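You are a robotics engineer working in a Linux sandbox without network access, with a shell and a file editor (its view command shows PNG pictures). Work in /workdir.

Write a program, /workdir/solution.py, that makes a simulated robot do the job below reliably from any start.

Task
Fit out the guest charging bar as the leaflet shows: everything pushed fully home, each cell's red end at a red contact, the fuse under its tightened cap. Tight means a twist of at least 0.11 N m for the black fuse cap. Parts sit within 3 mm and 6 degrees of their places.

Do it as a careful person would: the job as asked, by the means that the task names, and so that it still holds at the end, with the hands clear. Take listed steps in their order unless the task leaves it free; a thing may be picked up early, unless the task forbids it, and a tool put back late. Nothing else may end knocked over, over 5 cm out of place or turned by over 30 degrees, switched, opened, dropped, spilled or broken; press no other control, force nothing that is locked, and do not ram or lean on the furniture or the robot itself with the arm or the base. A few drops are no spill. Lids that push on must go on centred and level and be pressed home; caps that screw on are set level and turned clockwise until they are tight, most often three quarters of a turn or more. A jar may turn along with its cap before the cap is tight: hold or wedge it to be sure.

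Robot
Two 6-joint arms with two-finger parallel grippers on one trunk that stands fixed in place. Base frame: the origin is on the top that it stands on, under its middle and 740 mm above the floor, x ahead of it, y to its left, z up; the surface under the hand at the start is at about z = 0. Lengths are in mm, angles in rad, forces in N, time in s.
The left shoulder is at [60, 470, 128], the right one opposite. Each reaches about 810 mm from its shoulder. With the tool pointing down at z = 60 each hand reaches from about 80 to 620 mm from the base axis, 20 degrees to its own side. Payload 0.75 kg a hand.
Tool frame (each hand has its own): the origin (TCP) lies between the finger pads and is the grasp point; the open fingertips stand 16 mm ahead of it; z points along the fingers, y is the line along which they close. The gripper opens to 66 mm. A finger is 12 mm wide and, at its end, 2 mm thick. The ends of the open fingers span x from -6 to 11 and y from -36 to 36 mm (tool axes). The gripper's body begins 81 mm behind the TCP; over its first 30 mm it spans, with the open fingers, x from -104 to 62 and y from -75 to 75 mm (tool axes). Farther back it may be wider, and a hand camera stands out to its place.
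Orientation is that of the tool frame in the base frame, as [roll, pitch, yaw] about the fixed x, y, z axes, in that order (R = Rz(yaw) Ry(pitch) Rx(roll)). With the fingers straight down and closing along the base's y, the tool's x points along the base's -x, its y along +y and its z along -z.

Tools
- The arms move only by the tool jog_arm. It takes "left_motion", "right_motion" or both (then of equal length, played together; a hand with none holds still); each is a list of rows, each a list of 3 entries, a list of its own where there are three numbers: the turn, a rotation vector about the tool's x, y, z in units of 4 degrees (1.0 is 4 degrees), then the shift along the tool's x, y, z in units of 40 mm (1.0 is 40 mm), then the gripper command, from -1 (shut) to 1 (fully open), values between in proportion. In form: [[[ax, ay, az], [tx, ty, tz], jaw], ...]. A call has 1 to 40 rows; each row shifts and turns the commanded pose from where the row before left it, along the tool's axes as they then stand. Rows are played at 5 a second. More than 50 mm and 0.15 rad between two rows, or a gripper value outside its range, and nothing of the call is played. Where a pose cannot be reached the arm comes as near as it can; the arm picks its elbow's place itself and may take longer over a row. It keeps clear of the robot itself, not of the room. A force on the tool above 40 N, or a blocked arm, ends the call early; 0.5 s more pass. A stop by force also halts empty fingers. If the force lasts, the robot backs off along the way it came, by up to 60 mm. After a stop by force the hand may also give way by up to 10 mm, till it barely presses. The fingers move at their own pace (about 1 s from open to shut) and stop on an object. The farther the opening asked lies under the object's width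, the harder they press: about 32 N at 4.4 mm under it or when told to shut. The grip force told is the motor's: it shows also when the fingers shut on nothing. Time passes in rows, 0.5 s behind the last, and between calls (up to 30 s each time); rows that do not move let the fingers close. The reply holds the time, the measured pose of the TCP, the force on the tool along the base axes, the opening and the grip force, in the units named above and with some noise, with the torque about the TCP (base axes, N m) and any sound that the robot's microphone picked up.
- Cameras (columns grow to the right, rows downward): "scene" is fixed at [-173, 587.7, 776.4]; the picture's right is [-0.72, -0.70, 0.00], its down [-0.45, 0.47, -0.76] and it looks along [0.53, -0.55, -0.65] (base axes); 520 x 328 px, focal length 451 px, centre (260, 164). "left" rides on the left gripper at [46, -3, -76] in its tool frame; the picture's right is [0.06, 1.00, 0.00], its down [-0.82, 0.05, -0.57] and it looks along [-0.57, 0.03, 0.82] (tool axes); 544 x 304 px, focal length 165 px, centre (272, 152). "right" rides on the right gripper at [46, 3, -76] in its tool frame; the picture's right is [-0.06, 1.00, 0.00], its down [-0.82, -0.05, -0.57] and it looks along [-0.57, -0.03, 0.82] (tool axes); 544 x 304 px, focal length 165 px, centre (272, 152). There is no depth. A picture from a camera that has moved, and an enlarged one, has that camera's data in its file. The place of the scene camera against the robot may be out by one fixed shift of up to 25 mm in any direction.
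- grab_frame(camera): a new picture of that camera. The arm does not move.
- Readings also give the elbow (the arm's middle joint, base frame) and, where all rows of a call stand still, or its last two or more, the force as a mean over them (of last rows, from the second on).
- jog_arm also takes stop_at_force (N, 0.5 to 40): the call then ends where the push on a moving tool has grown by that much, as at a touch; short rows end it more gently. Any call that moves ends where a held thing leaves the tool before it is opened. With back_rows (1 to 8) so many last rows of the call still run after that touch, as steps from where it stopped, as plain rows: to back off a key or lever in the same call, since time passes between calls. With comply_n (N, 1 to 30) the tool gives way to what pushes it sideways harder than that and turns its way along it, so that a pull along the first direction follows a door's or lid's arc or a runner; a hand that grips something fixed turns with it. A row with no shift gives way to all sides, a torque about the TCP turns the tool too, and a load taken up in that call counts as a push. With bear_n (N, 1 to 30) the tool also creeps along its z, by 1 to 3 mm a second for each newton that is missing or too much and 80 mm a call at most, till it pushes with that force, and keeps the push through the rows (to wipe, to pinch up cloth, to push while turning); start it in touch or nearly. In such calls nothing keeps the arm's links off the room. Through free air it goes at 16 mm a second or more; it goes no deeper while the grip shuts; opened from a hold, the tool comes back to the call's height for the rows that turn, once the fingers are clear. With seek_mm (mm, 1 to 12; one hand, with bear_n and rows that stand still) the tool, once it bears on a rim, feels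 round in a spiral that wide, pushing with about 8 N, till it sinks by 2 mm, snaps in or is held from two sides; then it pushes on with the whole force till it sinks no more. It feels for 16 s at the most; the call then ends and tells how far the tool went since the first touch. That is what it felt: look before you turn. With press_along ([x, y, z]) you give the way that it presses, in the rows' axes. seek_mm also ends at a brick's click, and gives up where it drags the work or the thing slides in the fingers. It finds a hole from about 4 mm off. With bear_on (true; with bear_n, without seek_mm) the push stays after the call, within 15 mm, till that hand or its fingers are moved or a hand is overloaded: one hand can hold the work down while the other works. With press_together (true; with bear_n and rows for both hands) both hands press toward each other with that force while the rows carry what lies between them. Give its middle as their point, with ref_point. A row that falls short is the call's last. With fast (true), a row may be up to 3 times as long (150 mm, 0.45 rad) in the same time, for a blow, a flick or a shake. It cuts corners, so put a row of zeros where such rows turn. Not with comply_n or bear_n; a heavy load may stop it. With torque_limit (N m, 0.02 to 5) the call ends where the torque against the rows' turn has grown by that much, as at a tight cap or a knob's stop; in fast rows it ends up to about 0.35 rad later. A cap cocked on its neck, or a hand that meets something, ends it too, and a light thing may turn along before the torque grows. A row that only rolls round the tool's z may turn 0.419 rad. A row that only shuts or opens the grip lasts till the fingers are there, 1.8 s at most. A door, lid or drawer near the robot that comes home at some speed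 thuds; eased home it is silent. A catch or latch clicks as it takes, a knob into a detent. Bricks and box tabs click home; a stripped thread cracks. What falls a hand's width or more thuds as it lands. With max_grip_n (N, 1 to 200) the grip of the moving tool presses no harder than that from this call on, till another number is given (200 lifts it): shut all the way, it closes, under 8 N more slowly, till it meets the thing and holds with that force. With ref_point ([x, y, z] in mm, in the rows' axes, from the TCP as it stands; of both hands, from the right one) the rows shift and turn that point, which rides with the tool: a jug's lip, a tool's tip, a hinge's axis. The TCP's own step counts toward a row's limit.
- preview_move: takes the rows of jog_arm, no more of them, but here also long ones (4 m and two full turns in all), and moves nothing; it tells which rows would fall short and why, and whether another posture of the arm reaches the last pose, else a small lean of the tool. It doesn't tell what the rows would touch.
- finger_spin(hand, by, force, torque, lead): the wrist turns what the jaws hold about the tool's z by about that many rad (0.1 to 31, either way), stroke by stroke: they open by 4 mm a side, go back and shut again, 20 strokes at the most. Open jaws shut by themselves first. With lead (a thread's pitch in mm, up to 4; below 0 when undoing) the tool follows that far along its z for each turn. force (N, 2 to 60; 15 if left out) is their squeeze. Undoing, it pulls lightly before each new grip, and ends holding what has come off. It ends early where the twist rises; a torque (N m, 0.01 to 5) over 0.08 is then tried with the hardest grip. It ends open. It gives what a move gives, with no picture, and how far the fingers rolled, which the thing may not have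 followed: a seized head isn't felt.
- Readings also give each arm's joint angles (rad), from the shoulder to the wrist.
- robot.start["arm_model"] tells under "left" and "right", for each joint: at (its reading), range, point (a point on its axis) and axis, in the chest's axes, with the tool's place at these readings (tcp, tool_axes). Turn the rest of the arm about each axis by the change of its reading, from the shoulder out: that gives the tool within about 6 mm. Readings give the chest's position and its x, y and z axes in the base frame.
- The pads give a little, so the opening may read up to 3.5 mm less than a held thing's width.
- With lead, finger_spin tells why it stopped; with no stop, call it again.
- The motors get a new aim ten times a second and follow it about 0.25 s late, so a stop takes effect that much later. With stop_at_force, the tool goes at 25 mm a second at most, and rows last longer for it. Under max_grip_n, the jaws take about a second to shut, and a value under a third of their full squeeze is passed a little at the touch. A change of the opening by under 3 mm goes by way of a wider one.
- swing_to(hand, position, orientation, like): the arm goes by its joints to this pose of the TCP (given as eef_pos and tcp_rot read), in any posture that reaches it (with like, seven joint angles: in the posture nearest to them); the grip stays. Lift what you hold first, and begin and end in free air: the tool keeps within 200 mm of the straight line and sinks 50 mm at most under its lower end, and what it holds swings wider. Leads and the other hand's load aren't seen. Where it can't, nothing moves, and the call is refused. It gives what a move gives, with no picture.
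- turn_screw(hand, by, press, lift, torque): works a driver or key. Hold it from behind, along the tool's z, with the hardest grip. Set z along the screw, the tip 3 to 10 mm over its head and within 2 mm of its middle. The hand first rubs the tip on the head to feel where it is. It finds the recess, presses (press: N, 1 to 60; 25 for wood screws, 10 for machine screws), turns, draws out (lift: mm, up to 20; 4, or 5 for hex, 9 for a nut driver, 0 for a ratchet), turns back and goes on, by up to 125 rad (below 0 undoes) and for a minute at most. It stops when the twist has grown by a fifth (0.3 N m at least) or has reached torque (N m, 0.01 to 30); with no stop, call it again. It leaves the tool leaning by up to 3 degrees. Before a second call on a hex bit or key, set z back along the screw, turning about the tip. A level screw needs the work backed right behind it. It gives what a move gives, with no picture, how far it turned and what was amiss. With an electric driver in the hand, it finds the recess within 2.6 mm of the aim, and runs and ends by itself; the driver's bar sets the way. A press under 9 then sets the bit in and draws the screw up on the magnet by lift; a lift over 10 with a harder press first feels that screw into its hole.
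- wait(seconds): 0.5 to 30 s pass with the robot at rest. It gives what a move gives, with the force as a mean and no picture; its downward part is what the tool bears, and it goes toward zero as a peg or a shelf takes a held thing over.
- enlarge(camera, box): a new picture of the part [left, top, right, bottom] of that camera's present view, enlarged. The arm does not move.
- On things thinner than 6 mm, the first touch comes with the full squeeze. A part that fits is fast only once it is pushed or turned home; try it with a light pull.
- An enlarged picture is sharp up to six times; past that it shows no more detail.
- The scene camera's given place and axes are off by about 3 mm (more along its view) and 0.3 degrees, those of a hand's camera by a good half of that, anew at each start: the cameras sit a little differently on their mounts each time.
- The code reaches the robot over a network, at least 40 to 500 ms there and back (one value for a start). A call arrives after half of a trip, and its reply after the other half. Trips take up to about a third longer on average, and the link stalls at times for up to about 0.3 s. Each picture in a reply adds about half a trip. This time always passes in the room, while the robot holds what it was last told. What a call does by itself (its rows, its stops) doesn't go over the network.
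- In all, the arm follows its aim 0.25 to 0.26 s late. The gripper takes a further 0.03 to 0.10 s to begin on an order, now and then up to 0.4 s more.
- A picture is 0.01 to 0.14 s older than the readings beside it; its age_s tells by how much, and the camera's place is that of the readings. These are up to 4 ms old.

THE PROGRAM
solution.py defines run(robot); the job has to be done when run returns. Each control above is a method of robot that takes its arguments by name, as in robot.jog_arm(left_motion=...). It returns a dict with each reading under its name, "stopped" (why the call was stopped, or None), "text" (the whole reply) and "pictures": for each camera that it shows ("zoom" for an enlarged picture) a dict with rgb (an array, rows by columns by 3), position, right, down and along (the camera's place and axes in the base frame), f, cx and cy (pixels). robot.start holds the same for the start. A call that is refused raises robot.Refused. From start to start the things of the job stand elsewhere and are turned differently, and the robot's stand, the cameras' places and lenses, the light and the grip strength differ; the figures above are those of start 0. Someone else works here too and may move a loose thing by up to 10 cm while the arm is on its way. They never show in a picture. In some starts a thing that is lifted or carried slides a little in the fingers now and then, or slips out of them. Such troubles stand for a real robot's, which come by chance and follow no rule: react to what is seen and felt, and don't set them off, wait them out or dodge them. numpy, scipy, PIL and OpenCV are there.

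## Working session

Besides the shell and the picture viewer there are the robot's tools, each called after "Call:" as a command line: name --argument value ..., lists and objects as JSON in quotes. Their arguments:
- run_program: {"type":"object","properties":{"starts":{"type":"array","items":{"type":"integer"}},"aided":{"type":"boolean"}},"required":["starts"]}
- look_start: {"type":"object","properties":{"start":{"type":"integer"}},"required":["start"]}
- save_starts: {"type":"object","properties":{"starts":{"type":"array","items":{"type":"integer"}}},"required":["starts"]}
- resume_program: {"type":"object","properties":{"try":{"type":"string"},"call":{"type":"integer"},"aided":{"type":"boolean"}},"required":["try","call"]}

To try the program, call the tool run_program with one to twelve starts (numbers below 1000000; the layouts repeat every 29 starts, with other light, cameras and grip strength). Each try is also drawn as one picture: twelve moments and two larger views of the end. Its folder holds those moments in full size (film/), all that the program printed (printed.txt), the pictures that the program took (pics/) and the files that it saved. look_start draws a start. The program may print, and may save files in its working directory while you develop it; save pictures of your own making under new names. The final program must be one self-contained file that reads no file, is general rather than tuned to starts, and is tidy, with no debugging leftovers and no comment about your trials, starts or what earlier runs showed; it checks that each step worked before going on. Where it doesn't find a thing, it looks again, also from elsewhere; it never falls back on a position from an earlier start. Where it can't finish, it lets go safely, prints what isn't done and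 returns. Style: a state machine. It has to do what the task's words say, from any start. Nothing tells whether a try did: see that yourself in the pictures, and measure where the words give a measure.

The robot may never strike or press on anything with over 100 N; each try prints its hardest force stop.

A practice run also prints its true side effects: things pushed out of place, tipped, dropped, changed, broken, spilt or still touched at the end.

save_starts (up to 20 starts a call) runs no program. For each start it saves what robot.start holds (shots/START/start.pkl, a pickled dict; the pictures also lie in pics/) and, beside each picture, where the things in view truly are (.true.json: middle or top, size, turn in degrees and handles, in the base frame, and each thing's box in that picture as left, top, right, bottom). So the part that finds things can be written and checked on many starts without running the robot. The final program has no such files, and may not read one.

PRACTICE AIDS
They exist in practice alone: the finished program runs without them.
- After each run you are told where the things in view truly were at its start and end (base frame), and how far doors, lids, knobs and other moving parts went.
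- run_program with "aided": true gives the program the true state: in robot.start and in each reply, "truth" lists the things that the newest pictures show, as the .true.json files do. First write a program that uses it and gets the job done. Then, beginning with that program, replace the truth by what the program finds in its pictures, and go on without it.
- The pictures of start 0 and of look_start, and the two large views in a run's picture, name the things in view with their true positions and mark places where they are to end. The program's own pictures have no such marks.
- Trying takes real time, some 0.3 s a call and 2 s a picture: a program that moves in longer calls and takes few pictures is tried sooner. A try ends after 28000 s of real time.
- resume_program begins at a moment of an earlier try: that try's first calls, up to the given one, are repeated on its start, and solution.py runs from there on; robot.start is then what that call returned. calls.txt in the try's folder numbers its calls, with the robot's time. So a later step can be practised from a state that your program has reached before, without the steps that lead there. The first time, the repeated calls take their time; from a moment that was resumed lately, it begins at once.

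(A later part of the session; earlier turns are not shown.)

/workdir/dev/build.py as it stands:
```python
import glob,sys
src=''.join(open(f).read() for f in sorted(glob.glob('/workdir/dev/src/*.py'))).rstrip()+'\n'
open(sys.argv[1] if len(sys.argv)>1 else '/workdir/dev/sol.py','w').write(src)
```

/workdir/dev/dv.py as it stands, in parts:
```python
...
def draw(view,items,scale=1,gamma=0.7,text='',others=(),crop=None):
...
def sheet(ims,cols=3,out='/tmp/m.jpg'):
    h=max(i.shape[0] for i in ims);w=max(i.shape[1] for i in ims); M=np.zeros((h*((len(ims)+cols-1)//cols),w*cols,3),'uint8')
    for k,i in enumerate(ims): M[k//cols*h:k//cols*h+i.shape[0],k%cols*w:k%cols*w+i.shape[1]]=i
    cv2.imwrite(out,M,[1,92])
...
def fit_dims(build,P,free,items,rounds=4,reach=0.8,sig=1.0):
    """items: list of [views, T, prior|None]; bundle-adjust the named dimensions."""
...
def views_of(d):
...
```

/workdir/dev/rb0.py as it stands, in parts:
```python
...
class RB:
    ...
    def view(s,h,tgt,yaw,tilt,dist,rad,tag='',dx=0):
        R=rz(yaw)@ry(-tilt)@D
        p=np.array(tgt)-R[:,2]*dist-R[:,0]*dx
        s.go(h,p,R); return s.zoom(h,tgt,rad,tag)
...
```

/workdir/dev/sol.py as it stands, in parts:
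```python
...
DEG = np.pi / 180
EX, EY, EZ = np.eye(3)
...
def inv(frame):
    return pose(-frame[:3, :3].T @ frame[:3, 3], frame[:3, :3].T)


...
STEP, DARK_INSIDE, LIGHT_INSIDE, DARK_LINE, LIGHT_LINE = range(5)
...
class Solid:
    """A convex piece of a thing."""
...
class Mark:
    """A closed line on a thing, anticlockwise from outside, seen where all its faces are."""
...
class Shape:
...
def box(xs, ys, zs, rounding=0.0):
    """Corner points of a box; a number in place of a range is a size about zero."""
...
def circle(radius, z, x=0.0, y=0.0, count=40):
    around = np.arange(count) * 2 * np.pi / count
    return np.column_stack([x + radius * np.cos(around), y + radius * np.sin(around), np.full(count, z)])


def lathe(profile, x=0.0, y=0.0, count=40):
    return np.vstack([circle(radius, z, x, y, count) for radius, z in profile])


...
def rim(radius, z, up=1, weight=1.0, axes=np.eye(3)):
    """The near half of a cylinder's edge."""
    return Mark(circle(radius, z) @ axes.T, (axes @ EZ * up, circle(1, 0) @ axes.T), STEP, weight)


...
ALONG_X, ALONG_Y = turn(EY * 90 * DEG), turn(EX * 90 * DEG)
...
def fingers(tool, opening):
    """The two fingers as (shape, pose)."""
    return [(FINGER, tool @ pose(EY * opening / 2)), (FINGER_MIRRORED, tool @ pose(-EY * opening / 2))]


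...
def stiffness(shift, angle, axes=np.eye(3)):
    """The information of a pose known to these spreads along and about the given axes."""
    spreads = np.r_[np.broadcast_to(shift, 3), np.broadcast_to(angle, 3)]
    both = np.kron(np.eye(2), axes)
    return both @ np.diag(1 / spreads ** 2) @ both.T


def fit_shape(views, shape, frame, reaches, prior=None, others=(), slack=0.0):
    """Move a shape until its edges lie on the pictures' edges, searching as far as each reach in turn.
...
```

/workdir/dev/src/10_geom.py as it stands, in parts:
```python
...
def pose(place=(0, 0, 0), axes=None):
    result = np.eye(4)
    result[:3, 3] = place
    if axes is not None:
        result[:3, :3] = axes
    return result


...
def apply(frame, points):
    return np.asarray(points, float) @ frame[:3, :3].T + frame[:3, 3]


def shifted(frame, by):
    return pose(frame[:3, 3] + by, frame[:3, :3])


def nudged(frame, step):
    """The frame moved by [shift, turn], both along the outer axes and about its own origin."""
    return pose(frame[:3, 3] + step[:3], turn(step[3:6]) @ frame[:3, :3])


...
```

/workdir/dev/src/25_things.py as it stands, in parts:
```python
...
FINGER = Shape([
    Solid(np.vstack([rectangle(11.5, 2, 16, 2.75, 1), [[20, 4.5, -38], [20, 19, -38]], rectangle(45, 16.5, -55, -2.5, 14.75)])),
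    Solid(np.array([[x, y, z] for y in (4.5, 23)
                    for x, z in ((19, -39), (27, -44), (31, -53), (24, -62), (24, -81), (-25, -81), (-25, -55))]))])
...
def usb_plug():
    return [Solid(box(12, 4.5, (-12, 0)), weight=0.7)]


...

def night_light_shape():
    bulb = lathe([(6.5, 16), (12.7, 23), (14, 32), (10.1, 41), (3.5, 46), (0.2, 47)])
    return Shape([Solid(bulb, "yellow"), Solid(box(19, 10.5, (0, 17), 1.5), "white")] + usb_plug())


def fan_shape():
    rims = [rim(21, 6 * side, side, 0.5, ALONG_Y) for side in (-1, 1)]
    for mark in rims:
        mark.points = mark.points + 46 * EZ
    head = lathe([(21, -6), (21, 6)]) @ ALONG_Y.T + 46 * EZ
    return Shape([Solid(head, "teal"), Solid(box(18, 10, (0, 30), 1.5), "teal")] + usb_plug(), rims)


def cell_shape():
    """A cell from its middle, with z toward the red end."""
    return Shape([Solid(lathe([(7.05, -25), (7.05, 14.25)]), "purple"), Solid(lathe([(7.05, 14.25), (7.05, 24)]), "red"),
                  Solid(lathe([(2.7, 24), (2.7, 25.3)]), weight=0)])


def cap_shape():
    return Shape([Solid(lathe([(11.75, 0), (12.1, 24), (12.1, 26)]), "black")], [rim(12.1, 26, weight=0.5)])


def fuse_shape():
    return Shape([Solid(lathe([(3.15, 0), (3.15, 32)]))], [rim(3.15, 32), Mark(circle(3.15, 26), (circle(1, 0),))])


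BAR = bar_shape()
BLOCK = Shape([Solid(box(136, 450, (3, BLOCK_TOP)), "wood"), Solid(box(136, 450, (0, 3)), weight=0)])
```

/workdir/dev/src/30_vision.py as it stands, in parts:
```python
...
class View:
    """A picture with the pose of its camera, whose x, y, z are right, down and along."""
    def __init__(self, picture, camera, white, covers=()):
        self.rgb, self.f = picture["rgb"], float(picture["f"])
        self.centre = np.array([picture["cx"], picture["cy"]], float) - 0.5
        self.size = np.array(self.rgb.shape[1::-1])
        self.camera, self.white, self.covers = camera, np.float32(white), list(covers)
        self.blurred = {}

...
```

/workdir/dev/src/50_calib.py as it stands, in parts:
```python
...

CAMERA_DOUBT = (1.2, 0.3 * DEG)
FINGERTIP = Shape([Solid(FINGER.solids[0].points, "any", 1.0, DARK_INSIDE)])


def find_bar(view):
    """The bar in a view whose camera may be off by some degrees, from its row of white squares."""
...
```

View /tmp/m.jpg

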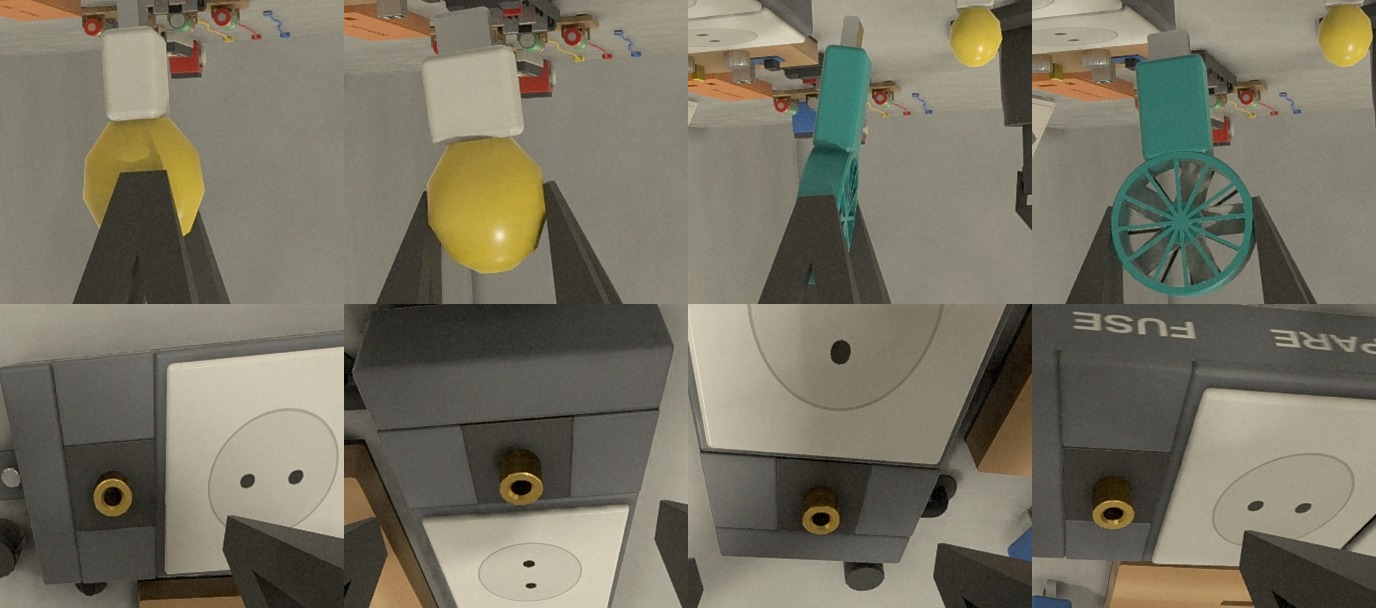

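```bash
cd /workdir/dev && cat > t_d2.py <<'E'
from dv import *
V=[v for d in sorted(glob.glob('../runs/01[23]*')) for v in views_of(d) if v.tag in('side','own') and not('012' in d and v.tag=='side' and v.items[0][:4] in('teal','yell'))]
def light(pw,pt,pl,bw,bt,bh,br,r0,z0,r1,z1,z2,r3,z3,r4,z4,z5):
    return Shape([Solid(lathe([(r0,z0),(r1,z1),(14,z2),(r3,z3),(r4,z4),(0.2,z5)]),'yellow'),Solid(box(bw,bt,(0,bh),br),'white'),Solid(box(pw,pt,(-pl,0)))])
def fan(pw,pt,pl,sw,st,sh,sr,ht,hz):
    rims=[rim(21,ht*side,side,0.5,ALONG_Y) for side in(-1,1)]
    for m in rims: m.points=m.points+hz*EZ
    return Shape([Solid(lathe([(21,-ht),(21,ht)])@ALONG_Y.T+hz*EZ,'teal'),Solid(box(sw,st,(0,sh),sr),'teal'),Solid(box(pw,pt,(-pl,0)))],rims)
def cell(zr,zt,rb,zb):
    return Shape([Solid(lathe([(7.25,-25.2),(7.25,zr)]),'purple'),Solid(lathe([(7.25,zr),(7.25,zt)]),'red'),Solid(lathe([(rb,zt),(rb,zb)]),weight=.5)])
def cap(zk,rt,zt): return Shape([Solid(lathe([(11.9,0),(11.9,zk)]),'black'),Solid(lathe([(rt,zk),(rt,zt)]),'black')])
def fuse(h,c): return Shape([Solid(lathe([(3.17,0),(3.17,h)]))],[Mark(circle(3.17,h-c),(circle(1,0),)),Mark(circle(3.17,c),(circle(1,0),))])
M={'yellow night light':(light,dict(pw=12,pt=4.5,pl=12,bw=20,bt=14,bh=20,br=2,r0=7,z0=19,r1=12.5,z1=25,z2=33,r3=11.5,z3=41,r4=5,z4=46,z5=47)),
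'teal mini fan':(fan,dict(pw=12,pt=4.5,pl=12,sw=18,st=10,sh=27,sr=2,ht=6,hz=46)),
'purple cell':(cell,dict(zr=14.5,zt=24,rb=2.8,zb=25.2)),'fuse cap':(cap,dict(zk=22,rt=11.3,zt=26)),'fuse':(fuse,dict(h=32,c=6))}
ims=[]; rng=np.random.default_rng(0)
for name,(b,P) in M.items():
    S=b(**P); items=[]
    for v in V:
        if v.items[0]!=name: continue
        H=v.items[1]; fs=[]
        for k in range(25):
            G=nudged(H,np.r_[rng.normal(0,4 if v.tag=='side' else 1,3),rng.normal(0,.03,3)])
            fs.append(fit_shape([v],S,G,(4,2.5,1.5,1,.6),(H,stiffness(6,.08))))
        f=max(fs,key=lambda f:(f.support-.2)*f.length); items.append([[v],f.frame,(H,stiffness(8,.1))])
    print(name); P=fit_dims(b,P,list(P),items,4,1.5); P=fit_dims(b,P,list(P),items,4,0.6)
    for it in items[:1]+items[-2:-1]+(items[-3:-2] if name[0] in 'yt' else []): ims.append(draw(it[0][0],[(b(**P),it[1])])[:,110:434])
sheet(ims,4)
E
python3 t_d2.py
```

```text
yellow night light
pw=12.22(0.10) pt=4.68(0.19) pl=10.87(0.11) bw=19.89(0.12) bt=12.23(0.24) bh=20.39(0.13) br=1.12(0.17) r0=7.45(0.11) z0=19.42(0.11) r1=12.56(0.06) z1=26.37(0.15) z2=34.67(0.15) r3=10.20(0.09) z3=44.03(0.17) r4=3.97(0.24) z4=48.61(0.18) z5=49.40(0.15) sup [0.82 0.78 0.63 0.36 0.36 0.69 0.21]
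pw=12.20(0.12) pt=4.94(0.19) pl=10.73(0.11) bw=19.80(0.13) bt=12.45(0.19) bh=20.26(0.14) br=1.47(0.18) r0=7.54(0.12) z0=19.61(0.12) r1=12.55(0.06) z1=26.44(0.17) z2=34.81(0.16) r3=9.95(0.09) z3=44.42(0.17) r4=3.77(0.29) z4=48.60(0.20) z5=49.35(0.16) sup [0.77 0.69 0.58 0.25 0.23 0.63 0.16]
teal mini fan
pw=12.49(0.12) pt=2.51(0.14) pl=12.68(0.13) sw=19.87(0.09) st=9.52(0.14) sh=26.10(0.17) sr=0.02(0.19) ht=5.74(0.04) hz=46.29(0.13) sup [0.52 0.55 0.44 0.48 0.62 0.65 0.49]
pw=12.43(0.13) pt=3.54(0.19) pl=11.60(0.25) sw=17.30(0.44) st=9.06(0.44) sh=26.12(0.43) sr=-1.09(0.22) ht=5.84(0.04) hz=47.03(0.24) sup [0.44 0.46 0.43 0.42 0.53 0.62 0.44]
purple cell
zr=14.85(0.15) zt=24.85(0.17) rb=3.18(0.06) zb=26.13(0.19) sup [0.51 0.61 0.47 0.35 0.65]
zr=14.72(0.16) zt=24.64(0.18) rb=3.22(0.06) zb=25.93(0.20) sup [0.49 0.57 0.43 0.34 0.56]
fuse cap
zk=21.80(0.13) rt=12.04(0.04) zt=25.73(0.12) sup [0.64 0.75 0.55 0.71]
zk=21.30(0.13) rt=12.05(0.04) zt=25.07(0.12) sup [0.52 0.68 0.47 0.61]
fuse
h=34.32(0.24) c=6.96(0.08) sup [0.62 0.52 0.42 0.54]
h=34.07(0.25) c=7.03(0.09) sup [0.58 0.43 0.37 0.44]
```

View /tmp/m.jpg

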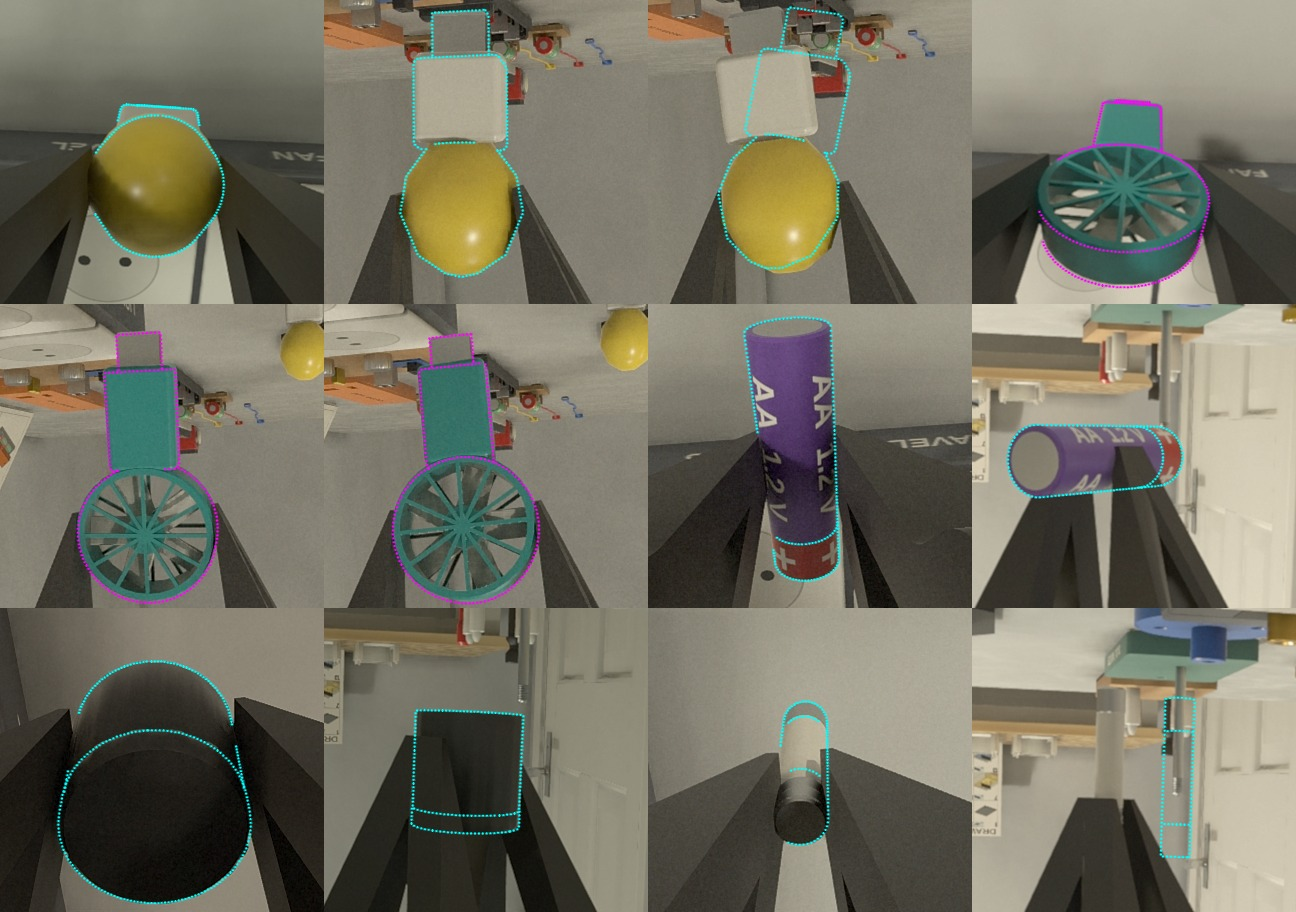

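```bash
cd /workdir/dev && python3 - <<'E'
s=open('t_d2.py').read()
s=s[:s.index("M={")]+'''
M={'yellow night light':(light,dict(pw=12,pt=4.5,pl=9,bw=20,bt=14,bh=20,br=2,r0=7,z0=20,r1=12.6,z1=27.5,z2=36,r3=10,z3=45.5,r4=4,z4=49.5,z5=50),'pw pt pl bw bt bh br r0 z0 r1 z1 z2 r3 z3 r4 z4 z5'),
'teal mini fan':(fan,dict(pw=12,pt=4.5,pl=9,sw=20,st=12,sh=30,sr=2,ht=6,hz=49),'pw pt pl sw st sh sr ht hz')}
ims=[]; rng=np.random.default_rng(0)
for name,(b,P,free) in M.items():
    S=b(**P); items=[]
    for v in V:
        if v.items[0]!=name: continue
        H=v.items[1]; fs=[]
        for k in range(40):
            G=nudged(H@pose(30*EZ),np.r_[rng.normal(0,4 if v.tag=='side' else 1,3),rng.normal(0,.1,3)])@pose(-33*EZ)
            fs.append(fit_shape([v],S,G,(4,2.5,1.5,1,.6),(H,stiffness(10,.3))))
        f=max(fs,key=lambda f:(f.support-.2)*f.length); items.append([[v],f.frame,(H,stiffness(10,.3))])
        if v.tag=='side':
            v.covers+= [(s,inv(v.camera)@shifted(t,apply(f.frame,35*EZ)-apply(H,32*EZ))) for s,t in fingers(v.items[2],v.items[3]-2)]
        print(v.tag,f'{f.support:.2f}',dg(gap(inv(H)@f.frame,np.eye(4))))
    print(name); P=fit_dims(b,P,free.split(),items,4,1.0); P=fit_dims(b,P,free.split(),items,4,0.5)
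    for it in items[1:2]+items[3:4]: ims.append(draw(it[0][0],[(b(**P),it[1])],2)[:,380:700])
sheet(ims,4)
'''
open('t_d3.py','w').write(s)
E
python3 t_d3.py
```

```text
own 0.79 [ 0.4   1.24 -5.23  1.48  1.29  0.12]
own 0.67 [ 0.1   0.3  -4.1   1.71  3.19 -0.48]
side 0.58 [  4.61   6.58 -10.53   0.02   4.54  -7.89]
side 0.24 [ 2.56  7.92 -8.24 -6.28 -1.52  7.84]
side 0.63 [-8.48  8.81 -8.32 -0.18  3.77 -5.22]
side 0.69 [ 4.34 -5.67 -8.23  0.34  2.4  -3.99]
side 0.56 [  7.34   3.12  -8.22   0.84   3.56 -13.06]
yellow night light
pw=11.83(0.10) pt=4.87(0.16) pl=8.84(0.07) bw=19.95(0.12) bt=12.04(0.18) bh=19.75(0.08) br=1.97(0.12) r0=6.90(0.07) z0=19.93(0.07) r1=12.66(0.06) z1=27.64(0.14) z2=36.14(0.16) r3=9.92(0.08) z3=45.56(0.16) r4=3.86(0.16) z4=49.65(0.15) z5=49.89(0.34) sup [0.8  0.75 0.77 0.35 0.74 0.78 0.76]
pw=11.96(0.11) pt=4.60(0.18) pl=8.83(0.06) bw=19.98(0.11) bt=11.57(0.17) bh=19.81(0.08) br=2.01(0.12) r0=6.89(0.07) z0=19.88(0.07) r1=12.63(0.06) z1=27.63(0.15) z2=36.08(0.17) r3=9.85(0.08) z3=45.51(0.16) r4=3.88(0.17) z4=49.52(0.15) z5=49.76(1.00) sup [0.78 0.7  0.76 0.29 0.71 0.75 0.76]
own 0.53 [-0.58  0.31 -1.78  0.76 -2.41 -0.5 ]
own 0.56 [ 0.34  0.64 -1.9   1.3  -3.22 -0.46]
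side 0.56 [-2.59 -6.53 -3.3   0.51 -2.88 -1.91]
side 0.62 [ 3.96 -8.97 -2.23 -0.31 -2.45 -0.44]
side 0.68 [ 9.79 -5.61 -2.65 -0.65 -3.93 -1.88]
side 0.70 [-3.95  4.53 -4.13  2.5  -2.67 -1.11]
side 0.62 [-5.34 -3.01 -2.87  1.66 -1.76 -2.66]
teal mini fan
pw=12.32(0.12) pt=4.30(0.12) pl=9.17(0.07) sw=19.86(0.08) st=12.29(0.13) sh=29.62(0.12) sr=1.68(0.15) ht=5.93(0.04) hz=49.55(0.09) sup [0.61 0.64 0.73 0.71 0.75 0.74 0.74]
pw=12.32(0.12) pt=4.29(0.12) pl=9.15(0.07) sw=19.88(0.08) st=12.29(0.13) sh=29.68(0.13) sr=1.73(0.15) ht=6.00(0.04) hz=49.53(0.09) sup [0.58 0.62 0.73 0.7  0.74 0.73 0.74]
```

View /tmp/m.jpg

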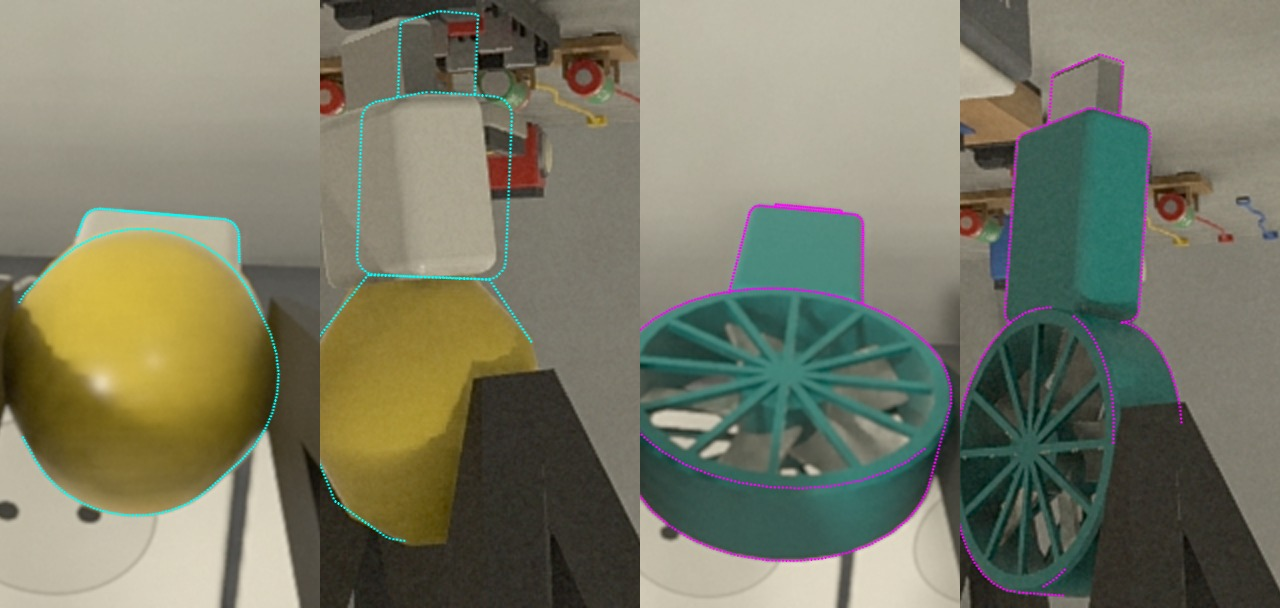

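```bash
cd /workdir/dev && python3 - <<'E'
p='src/25_things.py'; s=open(p).read()
s=s.replace("box(12, 4.5, (-12, 0)), weight=0.7","box(12, 4.5, (-9, 0))")
a=s.index('def night_light_shape'); b=s.index('BAR = bar_shape')
s=s[:a]+'''def night_light_shape():
    bulb = lathe([(7, 20), (12.6, 27.6), (14, 36), (9.8, 45.7), (3.9, 49.6), (0.2, 50)])
    return Shape([Solid(bulb, "yellow"), Solid(box(20, 12, (0, 20), 2), "white")] + usb_plug())


def fan_shape():
    marks = [rim(21, 6 * side, side, 0.5, ALONG_Y) for side in (-1, 1)]
    marks += [Mark(circle(18.8, 6 * side) @ ALONG_Y.T, (ALONG_Y @ EZ * side,), STEP, 0.4) for side in (-1, 1)]
    for mark in marks:
        mark.points = mark.points + 49.2 * EZ
    head = lathe([(21, -6), (21, 6)]) @ ALONG_Y.T + 49.2 * EZ
    return Shape([Solid(head, "teal"), Solid(box(20, 12, (0, 29.7), 2), "teal")] + usb_plug(), marks)


def cell_shape():
    """A cell from its middle, with z toward the red end."""
    return Shape([Solid(lathe([(6.8, -25.25), (7.2, -24.8), (7.2, 14.2)]), "purple"),
                  Solid(lathe([(7.2, 14.2), (7.2, 23.6), (6.8, 24.05)]), "red"), Solid(lathe([(3.1, 24), (3.1, 25.25)]), weight=0)],
                 [Mark(circle(4.9, -25.25), (-EZ,)), Mark(circle(3.1, 25.25), (EZ,))])


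def cap_shape():
    return Shape([Solid(lathe([(11.85, 0), (11.85, 22)]), "black"), Solid(lathe([(11.5, 22), (11, 26)]), "black")],
                 [rim(11, 26, weight=0.5)])


def fuse_shape():
    bands = [Mark(circle(3.15, z), (circle(1, 0),)) for z in (6.3, 25.7)]
    return Shape([Solid(lathe([(3.1, 0), (3.1, 32)]))], [rim(3.1, 32, weight=0.5), rim(3.1, 0, -1, 0.5)] + bands)


'''+s[b:]
open(p,'w').write(s)
p='src/50_calib.py'; s=open(p).read()
s=s.replace('''CAMERA_DOUBT = (1.2, 0.3 * DEG)
FINGERTIP = Shape([Solid(FINGER.solids[0].points, "any", 1.0, DARK_INSIDE)])


''','''def fit_fingertips(view, tool, opening):
    """The tool's pose as its two fingertips show it against something light."""
    tip = FINGER.solids[0].points + EY * opening / 2
    tips = Shape([Solid(tip * (1, side, 1), kind=DARK_INSIDE) for side in (1, -1)])
    return fit_shape([View(view.picture, view.camera, view.white)], tips, tool, (5, 3, 2, 1.2, 0.7), (tool, stiffness(3, 0.003)))


''')
open(p,'w').write(s)
p='src/30_vision.py'; s=open(p).read()
s=s.replace('self.rgb, self.f = picture["rgb"], float(picture["f"])','self.picture, self.rgb, self.f = picture, picture["rgb"], float(picture["f"])')
open(p,'w').write(s)
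E
python3 build.py; python3 - <<'E'
from dv import *
ims=[]
for d in sorted(glob.glob('../runs/01[01]*')):
    for v in [v for v in views_of(d) if v.tag in('high',)][:3]:
        f=fit_fingertips(v,v.tool,v.op); print(d[8:],v.n,v.op,f'{f.support:.2f} {f.length:.0f}',(inv(v.tool)@f.frame)[:3,3])
        tip=FINGER.solids[0].points+EY*v.op/2
        ims.append(draw(View(v.picture,v.camera,v.white),[(Shape([Solid(tip*(1,s,1)) for s in(1,-1)]),f.frame)]))
sheet([ims[k] for k in (0,3,6,7)],2)
E
```

```text
010_start25 27 36.9 0.37 127 [ 2.63  0.5  -3.08]
010_start25 111 37.1 0.35 126 [ 2.52  0.45 -2.72]
010_start25 139 36.9 0.37 131 [ 2.55  0.54 -2.77]
011_start112 28 3.8 0.23 113 [-0.45 -0.33 -0.47]
011_start112 56 49.0 0.43 166 [-1.61 -0.27  0.08]
011_start112 91 12.9 0.30 138 [-0.6  -0.16 -0.25]
011_start141 28 4.9 0.30 76 [-0.2   0.19  0.52]
011_start141 53 22.5 0.25 93 [ 0.13  0.34 -0.73]
011_start25 28 36.9 0.35 125 [ 2.5   0.54 -2.84]
011_start25 54 40.5 0.43 127 [ 2.77  0.49 -3.61]
011_start54 27 37.2 0.37 121 [ 0.85  1.15 -1.37]
011_start54 54 26.4 0.36 121 [ 0.91  1.17 -0.99]
011_start83 28 36.9 0.37 131 [ 2.36 -2.19 -1.92]
011_start83 56 27.0 0.30 126 [ 1.6  -1.7  -3.25]
```

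View /tmp/m.jpg

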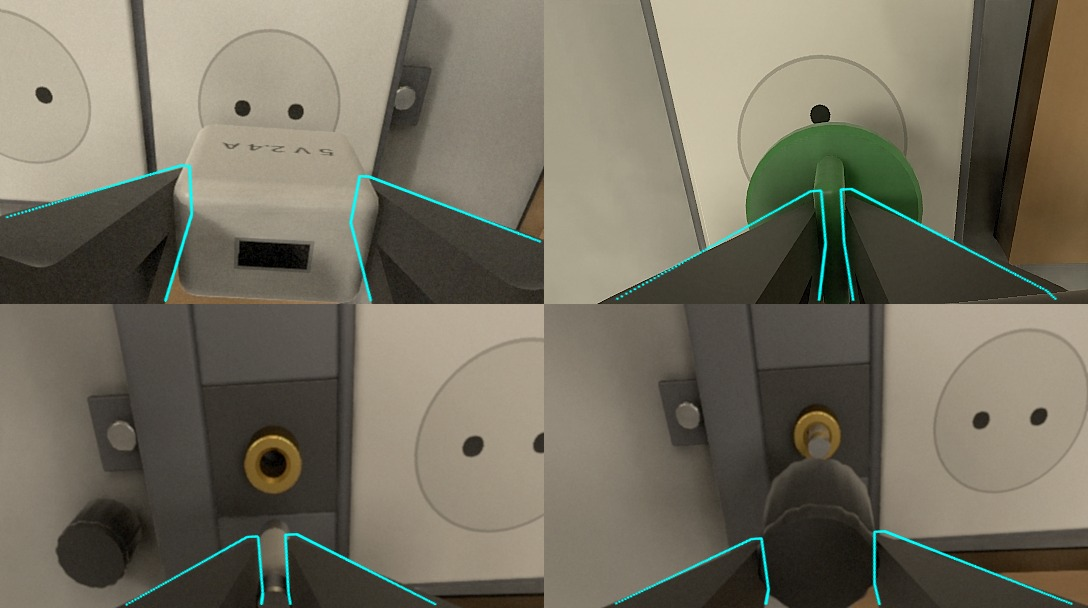

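```bash
cd /workdir; ls; ls dev dev/src; wc -l dev/src/*.py dev/*.py
```

```text
dev
mont.py
pics
runs
shots
solution.py
start0
tab.py
tab.txt
dev:
__pycache__
build.py
cal.pkl
cal2.pkl
dv.py
ex.py
models.py
parts.pkl
rb0.py
rec.py
rect.py
sol.py
src
t_bar.py
t_cal.py
t_d2.py
t_d3.py
t_dims.py
t_fr2.py
t_fr3.py
t_fr4.py
t_fric.py
t_kin.py
t_parts.py

dev/src:
10_geom.py
20_shape.py
25_things.py
30_vision.py
32_search.py
40_arm.py
50_calib.py
60_scene.py
    94 dev/src/10_geom.py
   133 dev/src/20_shape.py
   107 dev/src/25_things.py
   188 dev/src/30_vision.py
    81 dev/src/32_search.py
   185 dev/src/40_arm.py
    76 dev/src/50_calib.py
   174 dev/src/60_scene.py
     3 dev/build.py
    61 dev/dv.py
    84 dev/ex.py
    40 dev/models.py
    49 dev/rb0.py
    21 dev/rec.py
     6 dev/rect.py
  1038 dev/sol.py
    28 dev/t_bar.py
    11 dev/t_cal.py
    28 dev/t_d2.py
    31 dev/t_d3.py
    43 dev/t_dims.py
    21 dev/t_fr2.py
    13 dev/t_fr3.py
    16 dev/t_fr4.py
    25 dev/t_fric.py
    45 dev/t_kin.py
    15 dev/t_parts.py
  2616 total
```

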